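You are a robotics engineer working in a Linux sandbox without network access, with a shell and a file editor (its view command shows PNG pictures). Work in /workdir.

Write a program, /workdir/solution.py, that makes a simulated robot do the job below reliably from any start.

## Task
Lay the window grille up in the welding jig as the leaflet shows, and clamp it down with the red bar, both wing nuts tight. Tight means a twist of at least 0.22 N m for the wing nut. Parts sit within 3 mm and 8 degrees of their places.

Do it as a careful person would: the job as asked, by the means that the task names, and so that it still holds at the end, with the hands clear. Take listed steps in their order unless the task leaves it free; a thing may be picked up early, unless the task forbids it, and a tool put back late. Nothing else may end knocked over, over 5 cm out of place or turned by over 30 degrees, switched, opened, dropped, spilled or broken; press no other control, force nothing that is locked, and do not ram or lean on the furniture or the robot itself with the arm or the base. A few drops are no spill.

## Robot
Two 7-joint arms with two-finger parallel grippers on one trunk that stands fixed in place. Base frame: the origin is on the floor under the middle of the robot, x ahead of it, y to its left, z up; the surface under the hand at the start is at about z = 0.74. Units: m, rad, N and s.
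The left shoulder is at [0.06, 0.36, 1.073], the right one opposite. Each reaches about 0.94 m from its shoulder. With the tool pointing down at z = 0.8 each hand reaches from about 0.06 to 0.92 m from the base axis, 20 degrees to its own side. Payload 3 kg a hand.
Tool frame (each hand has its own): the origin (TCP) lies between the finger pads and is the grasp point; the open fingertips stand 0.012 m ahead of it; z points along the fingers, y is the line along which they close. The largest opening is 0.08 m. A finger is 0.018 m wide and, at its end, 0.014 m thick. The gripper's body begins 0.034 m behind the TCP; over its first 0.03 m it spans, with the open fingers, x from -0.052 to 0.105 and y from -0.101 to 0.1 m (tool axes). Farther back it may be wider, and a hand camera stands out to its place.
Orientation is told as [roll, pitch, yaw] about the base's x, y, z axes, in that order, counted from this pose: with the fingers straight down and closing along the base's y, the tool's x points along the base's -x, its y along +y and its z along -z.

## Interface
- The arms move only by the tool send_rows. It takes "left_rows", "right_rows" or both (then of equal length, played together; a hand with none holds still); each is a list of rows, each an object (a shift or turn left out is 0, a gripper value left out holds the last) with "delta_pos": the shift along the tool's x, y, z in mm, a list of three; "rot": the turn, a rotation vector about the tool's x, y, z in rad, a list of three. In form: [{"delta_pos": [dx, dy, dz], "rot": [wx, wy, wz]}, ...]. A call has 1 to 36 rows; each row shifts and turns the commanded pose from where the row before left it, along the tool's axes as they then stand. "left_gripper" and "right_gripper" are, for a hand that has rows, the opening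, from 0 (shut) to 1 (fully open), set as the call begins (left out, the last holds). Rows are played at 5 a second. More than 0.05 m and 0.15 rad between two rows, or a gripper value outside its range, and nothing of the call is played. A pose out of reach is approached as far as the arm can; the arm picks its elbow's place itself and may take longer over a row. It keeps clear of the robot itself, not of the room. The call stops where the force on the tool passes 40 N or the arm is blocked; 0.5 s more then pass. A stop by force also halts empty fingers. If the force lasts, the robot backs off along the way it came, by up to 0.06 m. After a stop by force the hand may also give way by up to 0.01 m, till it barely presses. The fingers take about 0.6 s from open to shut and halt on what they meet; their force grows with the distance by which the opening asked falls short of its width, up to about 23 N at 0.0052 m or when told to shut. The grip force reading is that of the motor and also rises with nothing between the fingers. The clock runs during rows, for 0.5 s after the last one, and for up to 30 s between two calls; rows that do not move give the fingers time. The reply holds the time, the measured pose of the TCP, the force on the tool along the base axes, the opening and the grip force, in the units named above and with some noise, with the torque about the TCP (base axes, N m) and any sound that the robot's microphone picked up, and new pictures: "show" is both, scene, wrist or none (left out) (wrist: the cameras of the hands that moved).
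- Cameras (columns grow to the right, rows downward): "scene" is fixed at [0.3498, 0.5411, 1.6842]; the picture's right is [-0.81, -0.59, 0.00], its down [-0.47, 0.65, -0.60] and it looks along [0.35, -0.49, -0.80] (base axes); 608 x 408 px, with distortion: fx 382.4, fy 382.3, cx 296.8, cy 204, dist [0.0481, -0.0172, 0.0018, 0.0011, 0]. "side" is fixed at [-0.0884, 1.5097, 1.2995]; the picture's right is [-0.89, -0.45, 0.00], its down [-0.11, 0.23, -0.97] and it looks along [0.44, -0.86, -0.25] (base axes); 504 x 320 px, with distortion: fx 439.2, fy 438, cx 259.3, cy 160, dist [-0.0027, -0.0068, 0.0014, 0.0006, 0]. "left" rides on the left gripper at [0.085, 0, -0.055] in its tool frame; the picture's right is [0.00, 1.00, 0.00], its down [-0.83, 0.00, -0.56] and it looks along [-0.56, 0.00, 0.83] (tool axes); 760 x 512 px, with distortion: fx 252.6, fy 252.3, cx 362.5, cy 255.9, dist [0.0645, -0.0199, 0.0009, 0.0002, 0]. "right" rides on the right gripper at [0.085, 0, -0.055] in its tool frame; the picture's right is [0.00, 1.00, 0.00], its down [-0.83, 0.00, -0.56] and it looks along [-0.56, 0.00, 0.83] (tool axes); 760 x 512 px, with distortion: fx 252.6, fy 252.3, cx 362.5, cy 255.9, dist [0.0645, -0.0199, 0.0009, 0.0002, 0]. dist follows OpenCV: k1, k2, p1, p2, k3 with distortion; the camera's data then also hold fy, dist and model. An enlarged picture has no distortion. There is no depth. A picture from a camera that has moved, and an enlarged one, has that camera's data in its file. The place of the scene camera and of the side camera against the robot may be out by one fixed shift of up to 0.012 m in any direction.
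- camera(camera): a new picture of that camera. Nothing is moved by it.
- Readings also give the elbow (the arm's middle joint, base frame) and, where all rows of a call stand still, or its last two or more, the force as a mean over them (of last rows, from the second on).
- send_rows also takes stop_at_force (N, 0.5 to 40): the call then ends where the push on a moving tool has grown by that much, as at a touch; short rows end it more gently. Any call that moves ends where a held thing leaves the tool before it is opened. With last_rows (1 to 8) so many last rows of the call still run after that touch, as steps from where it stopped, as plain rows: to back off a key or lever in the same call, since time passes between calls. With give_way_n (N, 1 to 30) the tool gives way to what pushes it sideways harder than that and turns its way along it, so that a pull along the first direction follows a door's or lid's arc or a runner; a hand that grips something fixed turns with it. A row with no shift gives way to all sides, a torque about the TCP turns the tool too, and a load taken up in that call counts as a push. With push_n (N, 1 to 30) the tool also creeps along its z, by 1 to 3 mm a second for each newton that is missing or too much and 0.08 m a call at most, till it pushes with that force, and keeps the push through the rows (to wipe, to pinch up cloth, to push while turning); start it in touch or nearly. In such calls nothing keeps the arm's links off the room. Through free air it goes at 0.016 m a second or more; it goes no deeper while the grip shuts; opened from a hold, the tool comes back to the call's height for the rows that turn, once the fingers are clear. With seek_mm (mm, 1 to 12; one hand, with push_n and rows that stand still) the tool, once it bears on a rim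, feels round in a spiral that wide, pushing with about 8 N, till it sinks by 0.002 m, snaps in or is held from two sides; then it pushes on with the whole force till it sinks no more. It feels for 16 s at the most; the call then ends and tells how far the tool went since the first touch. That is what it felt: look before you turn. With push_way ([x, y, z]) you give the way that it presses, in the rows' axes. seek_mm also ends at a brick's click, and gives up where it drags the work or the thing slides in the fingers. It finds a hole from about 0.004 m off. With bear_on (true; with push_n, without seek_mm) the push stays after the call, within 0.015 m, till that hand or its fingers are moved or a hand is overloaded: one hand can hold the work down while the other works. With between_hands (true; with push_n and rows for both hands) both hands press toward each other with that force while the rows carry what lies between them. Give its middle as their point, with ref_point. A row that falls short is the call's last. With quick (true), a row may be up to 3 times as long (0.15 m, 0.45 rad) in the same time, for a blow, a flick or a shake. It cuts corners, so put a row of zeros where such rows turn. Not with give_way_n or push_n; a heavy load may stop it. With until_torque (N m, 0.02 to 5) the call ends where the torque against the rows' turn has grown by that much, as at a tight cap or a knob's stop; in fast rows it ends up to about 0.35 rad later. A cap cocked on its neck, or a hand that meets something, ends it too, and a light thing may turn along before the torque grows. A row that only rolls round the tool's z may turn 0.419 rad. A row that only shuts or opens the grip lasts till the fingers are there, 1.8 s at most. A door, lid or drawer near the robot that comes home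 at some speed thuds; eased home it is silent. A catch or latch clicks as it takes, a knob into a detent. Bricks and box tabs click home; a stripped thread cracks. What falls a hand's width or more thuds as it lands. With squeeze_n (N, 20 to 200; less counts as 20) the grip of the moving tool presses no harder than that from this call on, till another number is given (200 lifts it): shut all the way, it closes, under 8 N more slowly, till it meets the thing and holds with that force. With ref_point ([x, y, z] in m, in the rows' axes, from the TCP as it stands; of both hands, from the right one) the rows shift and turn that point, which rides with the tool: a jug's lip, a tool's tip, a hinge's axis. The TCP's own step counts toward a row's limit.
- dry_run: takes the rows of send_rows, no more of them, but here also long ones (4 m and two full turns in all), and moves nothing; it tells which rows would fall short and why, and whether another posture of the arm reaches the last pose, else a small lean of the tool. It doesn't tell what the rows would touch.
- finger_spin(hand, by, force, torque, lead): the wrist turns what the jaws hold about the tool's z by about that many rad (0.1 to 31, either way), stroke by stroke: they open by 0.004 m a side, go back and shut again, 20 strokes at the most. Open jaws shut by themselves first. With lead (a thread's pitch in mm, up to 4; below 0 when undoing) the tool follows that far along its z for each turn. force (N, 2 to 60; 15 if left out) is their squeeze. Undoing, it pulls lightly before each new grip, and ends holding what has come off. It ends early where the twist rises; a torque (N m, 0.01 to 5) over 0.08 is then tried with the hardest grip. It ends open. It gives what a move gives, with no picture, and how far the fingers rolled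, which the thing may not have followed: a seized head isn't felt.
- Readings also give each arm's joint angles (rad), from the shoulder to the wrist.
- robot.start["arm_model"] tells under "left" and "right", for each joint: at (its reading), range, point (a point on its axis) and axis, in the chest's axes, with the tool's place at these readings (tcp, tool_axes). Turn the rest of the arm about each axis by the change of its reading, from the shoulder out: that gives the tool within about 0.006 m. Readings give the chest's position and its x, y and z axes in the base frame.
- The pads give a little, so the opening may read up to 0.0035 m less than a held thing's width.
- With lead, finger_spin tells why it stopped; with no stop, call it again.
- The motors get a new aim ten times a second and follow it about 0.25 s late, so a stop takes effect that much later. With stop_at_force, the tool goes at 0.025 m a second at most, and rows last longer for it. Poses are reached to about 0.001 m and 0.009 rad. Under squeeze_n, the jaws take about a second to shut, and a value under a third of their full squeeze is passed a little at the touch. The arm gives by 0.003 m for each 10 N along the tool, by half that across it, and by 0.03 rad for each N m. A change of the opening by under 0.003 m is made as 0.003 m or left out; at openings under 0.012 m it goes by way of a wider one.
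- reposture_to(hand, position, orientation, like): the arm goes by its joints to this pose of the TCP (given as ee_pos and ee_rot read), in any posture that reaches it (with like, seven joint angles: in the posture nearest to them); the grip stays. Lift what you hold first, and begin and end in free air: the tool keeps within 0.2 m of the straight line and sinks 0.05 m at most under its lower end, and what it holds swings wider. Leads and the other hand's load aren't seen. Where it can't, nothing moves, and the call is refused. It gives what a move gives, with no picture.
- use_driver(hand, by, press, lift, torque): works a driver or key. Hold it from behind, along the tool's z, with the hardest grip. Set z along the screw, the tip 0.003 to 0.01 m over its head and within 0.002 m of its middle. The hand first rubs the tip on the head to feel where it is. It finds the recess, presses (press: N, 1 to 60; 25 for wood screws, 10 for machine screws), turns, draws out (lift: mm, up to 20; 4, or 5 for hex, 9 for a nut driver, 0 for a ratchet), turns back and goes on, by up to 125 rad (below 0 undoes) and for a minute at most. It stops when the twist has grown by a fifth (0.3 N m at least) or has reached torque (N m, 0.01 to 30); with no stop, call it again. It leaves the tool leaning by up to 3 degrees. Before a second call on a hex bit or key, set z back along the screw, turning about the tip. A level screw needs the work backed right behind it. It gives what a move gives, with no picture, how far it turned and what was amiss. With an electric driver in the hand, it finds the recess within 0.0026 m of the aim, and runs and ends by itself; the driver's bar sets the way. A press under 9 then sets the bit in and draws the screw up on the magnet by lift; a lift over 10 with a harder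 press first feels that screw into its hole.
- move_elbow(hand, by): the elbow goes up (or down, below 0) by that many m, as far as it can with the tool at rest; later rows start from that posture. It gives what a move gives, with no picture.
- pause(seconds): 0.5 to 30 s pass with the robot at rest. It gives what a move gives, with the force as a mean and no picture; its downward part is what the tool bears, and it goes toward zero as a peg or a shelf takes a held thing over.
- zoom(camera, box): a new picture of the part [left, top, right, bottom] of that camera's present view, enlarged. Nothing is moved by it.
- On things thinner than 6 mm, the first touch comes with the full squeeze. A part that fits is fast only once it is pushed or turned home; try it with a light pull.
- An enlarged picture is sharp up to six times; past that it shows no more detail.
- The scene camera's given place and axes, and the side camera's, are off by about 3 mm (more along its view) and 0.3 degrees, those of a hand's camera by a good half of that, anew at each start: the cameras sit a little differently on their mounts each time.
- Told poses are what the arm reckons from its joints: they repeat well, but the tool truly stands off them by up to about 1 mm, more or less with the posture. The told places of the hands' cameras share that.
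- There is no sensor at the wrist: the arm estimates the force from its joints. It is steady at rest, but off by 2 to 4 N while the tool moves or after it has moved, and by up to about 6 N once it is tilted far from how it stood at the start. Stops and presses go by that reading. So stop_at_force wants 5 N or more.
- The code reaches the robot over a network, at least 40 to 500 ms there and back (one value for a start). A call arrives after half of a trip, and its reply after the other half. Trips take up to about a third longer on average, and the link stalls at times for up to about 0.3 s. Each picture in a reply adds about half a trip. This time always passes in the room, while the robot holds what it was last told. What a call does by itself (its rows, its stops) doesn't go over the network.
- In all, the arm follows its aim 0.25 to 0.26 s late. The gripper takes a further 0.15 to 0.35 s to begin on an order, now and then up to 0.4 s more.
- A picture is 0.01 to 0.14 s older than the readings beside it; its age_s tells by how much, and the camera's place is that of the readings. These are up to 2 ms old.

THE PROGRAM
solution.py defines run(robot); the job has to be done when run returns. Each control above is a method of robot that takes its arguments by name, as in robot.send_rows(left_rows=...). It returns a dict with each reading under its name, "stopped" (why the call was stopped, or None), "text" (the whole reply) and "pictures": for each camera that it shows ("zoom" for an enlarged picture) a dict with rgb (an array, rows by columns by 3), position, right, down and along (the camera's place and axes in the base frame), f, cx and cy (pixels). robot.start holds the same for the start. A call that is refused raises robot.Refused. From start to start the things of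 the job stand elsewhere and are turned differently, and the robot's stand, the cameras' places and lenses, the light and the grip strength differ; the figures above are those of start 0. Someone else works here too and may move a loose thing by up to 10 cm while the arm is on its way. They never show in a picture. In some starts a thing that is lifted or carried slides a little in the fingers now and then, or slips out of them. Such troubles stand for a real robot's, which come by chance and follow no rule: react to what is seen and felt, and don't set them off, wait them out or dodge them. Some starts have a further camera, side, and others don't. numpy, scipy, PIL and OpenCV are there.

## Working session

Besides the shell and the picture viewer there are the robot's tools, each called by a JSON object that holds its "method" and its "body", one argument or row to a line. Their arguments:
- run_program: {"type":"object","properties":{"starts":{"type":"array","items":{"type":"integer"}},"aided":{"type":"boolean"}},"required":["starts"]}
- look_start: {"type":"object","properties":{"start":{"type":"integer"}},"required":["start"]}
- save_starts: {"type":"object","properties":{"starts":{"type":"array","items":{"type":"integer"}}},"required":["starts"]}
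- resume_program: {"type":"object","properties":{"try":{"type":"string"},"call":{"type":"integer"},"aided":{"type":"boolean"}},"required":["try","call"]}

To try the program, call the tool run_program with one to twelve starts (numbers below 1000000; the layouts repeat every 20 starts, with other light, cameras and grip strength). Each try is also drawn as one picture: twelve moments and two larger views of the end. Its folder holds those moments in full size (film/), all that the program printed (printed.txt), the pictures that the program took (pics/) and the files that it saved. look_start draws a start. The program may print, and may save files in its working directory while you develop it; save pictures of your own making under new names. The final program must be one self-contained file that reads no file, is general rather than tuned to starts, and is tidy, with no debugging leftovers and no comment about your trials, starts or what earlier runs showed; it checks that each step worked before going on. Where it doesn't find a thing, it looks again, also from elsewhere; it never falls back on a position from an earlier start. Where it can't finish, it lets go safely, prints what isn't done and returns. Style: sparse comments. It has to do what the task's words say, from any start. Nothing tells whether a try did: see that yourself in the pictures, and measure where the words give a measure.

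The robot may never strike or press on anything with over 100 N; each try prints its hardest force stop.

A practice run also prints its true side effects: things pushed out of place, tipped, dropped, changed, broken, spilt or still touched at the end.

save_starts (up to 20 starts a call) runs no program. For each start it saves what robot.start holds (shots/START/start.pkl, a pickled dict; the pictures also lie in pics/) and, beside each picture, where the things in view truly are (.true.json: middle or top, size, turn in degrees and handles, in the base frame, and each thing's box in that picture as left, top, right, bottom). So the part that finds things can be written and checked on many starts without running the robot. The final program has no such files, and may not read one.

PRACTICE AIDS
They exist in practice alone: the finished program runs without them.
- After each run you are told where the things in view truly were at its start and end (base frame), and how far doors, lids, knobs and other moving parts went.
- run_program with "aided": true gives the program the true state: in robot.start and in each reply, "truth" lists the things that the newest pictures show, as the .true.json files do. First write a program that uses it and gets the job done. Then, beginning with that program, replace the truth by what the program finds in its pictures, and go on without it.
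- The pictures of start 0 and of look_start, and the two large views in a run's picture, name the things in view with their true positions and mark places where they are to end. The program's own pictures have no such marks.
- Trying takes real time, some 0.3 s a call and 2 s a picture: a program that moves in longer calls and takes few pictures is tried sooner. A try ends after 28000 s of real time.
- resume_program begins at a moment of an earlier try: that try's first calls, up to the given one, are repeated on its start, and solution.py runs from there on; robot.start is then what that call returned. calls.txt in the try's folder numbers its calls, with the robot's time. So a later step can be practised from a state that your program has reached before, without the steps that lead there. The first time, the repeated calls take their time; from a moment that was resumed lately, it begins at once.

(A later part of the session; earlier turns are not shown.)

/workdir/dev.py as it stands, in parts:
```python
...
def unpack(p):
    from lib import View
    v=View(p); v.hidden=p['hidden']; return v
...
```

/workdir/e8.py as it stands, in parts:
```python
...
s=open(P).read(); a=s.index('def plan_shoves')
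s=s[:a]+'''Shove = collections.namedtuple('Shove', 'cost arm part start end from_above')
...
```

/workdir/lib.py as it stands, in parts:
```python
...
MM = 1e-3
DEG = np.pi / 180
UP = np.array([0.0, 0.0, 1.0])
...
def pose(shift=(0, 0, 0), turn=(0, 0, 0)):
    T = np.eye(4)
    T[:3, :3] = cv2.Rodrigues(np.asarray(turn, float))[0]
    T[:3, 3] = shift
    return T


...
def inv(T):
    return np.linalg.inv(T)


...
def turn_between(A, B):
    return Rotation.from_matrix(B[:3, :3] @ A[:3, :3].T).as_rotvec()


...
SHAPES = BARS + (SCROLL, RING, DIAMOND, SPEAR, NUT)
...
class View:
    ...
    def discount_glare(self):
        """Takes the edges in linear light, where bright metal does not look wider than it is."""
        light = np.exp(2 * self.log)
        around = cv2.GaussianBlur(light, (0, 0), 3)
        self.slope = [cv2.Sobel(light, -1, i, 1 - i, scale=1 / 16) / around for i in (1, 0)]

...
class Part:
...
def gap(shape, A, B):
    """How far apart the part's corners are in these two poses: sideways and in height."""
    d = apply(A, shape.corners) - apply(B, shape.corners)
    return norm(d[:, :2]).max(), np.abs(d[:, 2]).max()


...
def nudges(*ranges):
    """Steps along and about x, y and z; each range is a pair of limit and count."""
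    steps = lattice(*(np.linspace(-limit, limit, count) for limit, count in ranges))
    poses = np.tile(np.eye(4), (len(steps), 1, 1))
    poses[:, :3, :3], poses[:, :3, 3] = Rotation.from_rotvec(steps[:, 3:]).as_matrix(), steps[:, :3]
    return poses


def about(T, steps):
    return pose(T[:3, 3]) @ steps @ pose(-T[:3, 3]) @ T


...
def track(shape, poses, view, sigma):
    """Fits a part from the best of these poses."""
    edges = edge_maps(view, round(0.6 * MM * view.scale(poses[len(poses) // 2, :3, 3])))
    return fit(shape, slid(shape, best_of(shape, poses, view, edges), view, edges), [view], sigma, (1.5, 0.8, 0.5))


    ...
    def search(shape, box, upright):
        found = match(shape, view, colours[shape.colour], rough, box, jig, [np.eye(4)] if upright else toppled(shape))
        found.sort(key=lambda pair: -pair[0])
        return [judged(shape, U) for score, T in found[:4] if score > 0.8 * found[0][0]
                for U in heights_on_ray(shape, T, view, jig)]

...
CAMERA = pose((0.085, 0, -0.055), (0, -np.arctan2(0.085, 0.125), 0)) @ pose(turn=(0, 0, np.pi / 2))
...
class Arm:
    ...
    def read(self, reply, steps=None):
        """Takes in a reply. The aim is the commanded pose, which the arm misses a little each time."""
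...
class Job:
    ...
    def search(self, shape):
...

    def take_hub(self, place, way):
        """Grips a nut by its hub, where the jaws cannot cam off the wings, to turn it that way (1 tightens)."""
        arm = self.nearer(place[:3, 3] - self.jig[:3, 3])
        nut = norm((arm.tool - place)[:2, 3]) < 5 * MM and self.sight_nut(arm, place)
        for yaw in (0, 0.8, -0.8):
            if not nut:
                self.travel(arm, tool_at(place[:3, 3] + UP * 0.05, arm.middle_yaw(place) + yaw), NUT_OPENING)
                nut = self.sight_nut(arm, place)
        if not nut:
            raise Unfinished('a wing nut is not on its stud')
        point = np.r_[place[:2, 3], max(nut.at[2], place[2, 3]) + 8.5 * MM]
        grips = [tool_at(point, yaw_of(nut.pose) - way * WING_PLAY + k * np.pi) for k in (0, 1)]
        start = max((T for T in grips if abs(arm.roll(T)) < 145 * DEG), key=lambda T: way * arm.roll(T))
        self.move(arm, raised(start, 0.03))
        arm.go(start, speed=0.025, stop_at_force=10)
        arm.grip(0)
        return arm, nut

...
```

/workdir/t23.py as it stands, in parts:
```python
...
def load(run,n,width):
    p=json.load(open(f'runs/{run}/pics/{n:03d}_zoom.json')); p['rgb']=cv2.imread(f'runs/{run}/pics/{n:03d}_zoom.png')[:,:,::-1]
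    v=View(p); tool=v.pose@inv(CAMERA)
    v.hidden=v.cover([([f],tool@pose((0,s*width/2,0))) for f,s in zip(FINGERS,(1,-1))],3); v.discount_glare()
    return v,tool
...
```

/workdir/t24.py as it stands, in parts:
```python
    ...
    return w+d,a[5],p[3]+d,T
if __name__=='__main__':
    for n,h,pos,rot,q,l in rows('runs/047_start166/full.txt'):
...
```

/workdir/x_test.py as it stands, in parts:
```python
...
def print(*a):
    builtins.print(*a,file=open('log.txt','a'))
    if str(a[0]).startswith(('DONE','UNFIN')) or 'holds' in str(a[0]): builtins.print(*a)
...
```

```bash
cd /workdir && export OMP_NUM_THREADS=1; cat > t25.py <<'E'
from lib import *
from dev import unpack
import pickle,re,glob,sys,time
np.set_printoptions(precision=1,suppress=True,linewidth=200)
N={s.name:s for s in SHAPES}
def firsts():
    for f in sorted(glob.glob('runs/03[0-3]*/log.txt')+glob.glob('runs/04[4-9]*/log.txt')+glob.glob('runs/05*/log.txt')):
        L=open(f).read().split('\n'); armed=False
        for l in L:
            if ' grip ' in l and '#' in l: armed=True
            elif ' pick ' in l or 'trying' in l or ' lower ' in l or 'observe' in l or 'take_hub' in l: armed=False
            elif armed and ' track ' in l:
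                armed=False; n=int(re.search(r'#(\d+)',l)[1])
                try: yield f.split('/')[1].replace('_start','s'),n,pickle.load(open(f.replace('log.txt',f'o{n:04d}.pkl'),'rb'))
                except FileNotFoundError: pass
def rel(tool,A,B): return np.r_[(A-B)[:3,3]@tool[:3,:3]*1e3, turn_between(B,A)@np.c_[np.cross(tool[:3,1],UP),tool[:3,1],UP]/DEG]
if __name__=='__main__':
  for run,n,p in firsts():
    sh=N[p['shape']]
    if sh.name.split()[0] not in sys.argv[1:]: continue
    v=unpack(p); v.discount_glare(); tool=v.pose@inv(CAMERA); g=p['guess']; load=inv(tool)@g
    S=nudges((8*MM,17),(0,1),(5*MM,11),(0,1),(10*MM/sh.radius,15),(0,1)); S0=nudges((8*MM,17),(0,1),(5*MM,11),(0,1),(0,1),(0,1))
    sw=about(g,nudges(*[(0,1)]*5,(3*MM/sh.radius,5)))
    A=track(sh,tool@S@load,v,(2,)*6)
    B=track(sh,np.concatenate([tool@S0@inv(tool)@T for T in sw]),v,(2,)*6)
    C=track(sh,np.concatenate([tool@S@inv(tool)@T for T in sw]),v,(2,)*6)
    d=max(gap(sh,A.pose,B.pose)+gap(sh,C.pose,B.pose))
    if d>1.5*MM or A.score<.7: print(run,n,sh.name[:4],*[f'| {r.score:.2f} {rel(tool,r.pose,g)}' for r in (A,B,C)])
    else: print('.',end='')
E
time python t25.py spear
```

```text
030s104 288 spea | 0.96 [-0.7 -0.4  1.  -1.  -1.6  0.4] | 1.00 [ 0.9 -0.  -0.2  0.4  0.2  3.2] | 1.00 [ 0.9 -0.  -0.2  0.4  0.2  3.2]
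030s104 307 spea | 0.88 [-10.1  -0.1   3.9  -0.5 -25.1  -0.6] | 0.98 [ 0.1 -0.  -0.8  0.6  0.1  2.1] | 0.88 [-10.1  -0.1   3.9  -0.5 -25.1  -0.6]
.....030s111 276 spea | 0.74 [-2.8 -0.1  0.7  0.8 -2.3 -2.6] | 0.98 [-0.8  0.1 -0.7 -0.   0.1 -3.6] | 0.98 [-0.8  0.1 -0.7 -0.   0.1 -3.6]
031s112 535 spea | 0.98 [-0.4 -0.6  0.9 -0.9 -1.8  0.3] | 0.98 [ 1.1 -0.1 -0.1  0.8 -0.1  3.3] | 0.98 [ 1.1 -0.1 -0.1  0.8 -0.1  3.3]
.....032s121 262 spea | 0.66 [-10.4   0.4 -12.3  -0.2 -26.1  -0.2] | 1.00 [-1.2 -0.1 -0.3  0.   0.4 -0.1] | 0.66 [-10.4   0.4 -12.3  -0.2 -26.1  -0.2]
...032s126 346 spea | 0.92 [ -5.9  -0.2   2.4   0.4 -14.3  -0.7] | 0.98 [-0.4  0.1 -0.3  0.4 -0.1 -1.1] | 0.92 [ -5.9  -0.2   2.4   0.4 -14.3  -0.7]
.032s127 314 spea | 0.98 [-1.5  0.1 -0.8 -1.  -1.7  2.8] | 0.96 [ 0.1  0.  -1.8  0.2  0.5  3.8] | 0.96 [ 0.1  0.  -1.8  0.2  0.5  3.8]
032s129 324 spea | 0.94 [ -5.7   0.3   2.4  -0.1 -14.5  -0.2] | 0.96 [-0.2 -0.1 -0.2  0.1  0.6  1.1] | 0.94 [ -5.7   0.3   2.4  -0.1 -14.5  -0.2]
032s129 345 spea | 0.67 [  0.8   0.5  -1.2   0.6 -11.6   1.7] | 0.91 [ 0.7  0.  -0.6  0.5  1.2  3.8] | 0.79 [-0.7  0.   0.4  0.8 -1.8  4. ]
032s129 369 spea | 0.87 [-0.6  0.   0.8 -0.  -2.4  0. ] | 0.96 [ 0.5 -0.  -0.1 -0.3  0.1  0.1] | 0.87 [-0.6  0.   0.8 -0.  -2.4  0. ]
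.032s129 437 spea | 0.90 [ -5.5  -0.    2.3   0.4 -14.1  -0.2] | 0.94 [ 0.2  0.1 -0.6 -0.1  0.1 -0.9] | 0.90 [ -5.5  -0.    2.3   0.4 -14.1  -0.2]
.033s133 294 spea | 0.98 [-0.8 -0.1  0.4  2.4 -2.8  0.2] | 1.00 [ 0.4 -0.1 -0.5  3.1 -2.3  0.7] | 0.98 [-0.8 -0.1  0.4  2.4 -2.8  0.2]
033s134 261 spea | 0.76 [-3.7  0.2  1.  -0.4 -2.7  1.3] | 0.98 [-0.8  0.  -0.9  0.   0.3  2.6] | 0.98 [ 0.1 -0.  -1.6  0.5  1.5  3. ]
..033s135 307 spea | 0.97 [-0.4 -0.6  1.  -0.1 -1.4  1.4] | 0.98 [ 0.4 -0.1  0.5  0.7 -0.   3.7] | 0.98 [ 0.4 -0.1  0.5  0.7 -0.   3.7]
......033s142 291 spea | 0.64 [-10.3  -0.5   4.5   0.4 -14.7  -1. ] | 0.98 [-1.   0.  -0.8 -0.1  0.2 -4.6] | 0.98 [-1.   0.  -0.8 -0.1  0.2 -4.6]
.033s142 353 spea | 0.81 [-2.6  0.7  1.9  1.1 -2.6  0.1] | 0.98 [ 0.2 -0.1 -0.2 -0.3  0.  -6.1] | 0.98 [ 0.2 -0.1 -0.2 -0.3  0.  -6.1]
033s142 379 spea | 0.92 [ -4.2  -0.3   1.4  -0.6 -12.3  -1.2] | 0.92 [ 0.5  0.  -0.8 -0.5 -0.1 -2.8] | 0.92 [ -4.2  -0.3   1.4  -0.6 -12.3  -1.2]
033s142 397 spea | 0.94 [-2.1  0.   1.3  0.  -2.2 -0.2] | 0.95 [-0.9  0.1  0.3  0.1 -0.1 -0.2] | 0.94 [-2.1  0.   1.3  0.  -2.2 -0.2]
044s143 545 spea | 0.97 [ 0.2 -0.3  0.8 -0.8 -1.3  0.4] | 0.97 [ 1.8  0.1 -0.4  0.8  0.1  2.7] | 0.97 [ 1.8  0.1 -0.4  0.8  0.1  2.7]
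..044s150 356 spea | 0.96 [-2.   0.1 -0.1 -0.6 -1.2  1.6] | 0.98 [-0.7  0.1 -1.  -0.1  0.6  2.4] | 0.96 [ 0.3  0.1 -1.7  0.5  1.7  2.7]
.....045s149 512 spea | 0.60 [-0.3 -0.1 -1.4  0.1 -7.3  0.3] | 0.98 [-0.6 -0.  -1.  -0.3  0.1 -5.9] | 1.00 [-1.1  0.1 -0.8  0.9 -1.4 -5.8]
047s166 307 spea | 0.56 [ 0.7  0.3 -2.2 -0.  -7.4  0.1] | 0.96 [-0.5  0.1 -1.6  0.4  0.2  6.3] | 0.86 [  0.6   0.1  -1.7  -1.1 -10.8   7. ]
047s166 323 spea | 0.82 [-2.3  0.7 -0.6 -0.1 -8.2  2.7] | 0.98 [-0.7  0.1 -1.2  0.2 -0.   5.2] | 0.96 [ -4.4   0.2   0.4  -0.7 -10.8   4.5]
047s166 365 spea | 0.93 [-3.6  0.4  0.   0.4 -8.7  2. ] | 0.94 [-1.2  0.  -0.9  0.3  0.   3.6] | 0.76 [-2.1  0.4 -0.5  0.  -6.2  2.5]
047s166 401 spea | 0.92 [ -4.2  -0.2   0.8   0.1 -14.6  -1.1] | 0.98 [-0.2  0.2 -0.8 -0.1  0.  -3. ] | 0.98 [-0.2  0.2 -0.8 -0.1  0.  -3. ]
047s176 337 spea | 0.58 [ 1.3  0.7 -2.7 -0.4 -7.4  1.4] | 0.98 [-0.8 -0.  -0.9 -0.1 -0.   6.1] | 0.87 [  0.9   0.   -1.4  -1.1 -10.5   6.5]
047s176 353 spea | 0.96 [ -3.5  -0.   -1.1  -0.1 -11.3   2.2] | 0.98 [-1.3  0.  -1.3  0.6  0.2  3.4] | 0.95 [ -4.   -0.2  -0.9  -1.2 -13.1   2.7]
047s176 385 spea | 0.86 [ -7.5  -0.    2.5   0.2 -14.9  -0.4] | 0.94 [-0.3  0.1 -1.2 -0.1  0.2 -1.1] | 0.86 [ -7.5  -0.    2.5   0.2 -14.9  -0.4]
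real	0m34.075s
user	0m29.223s
sys	0m0.729s
```

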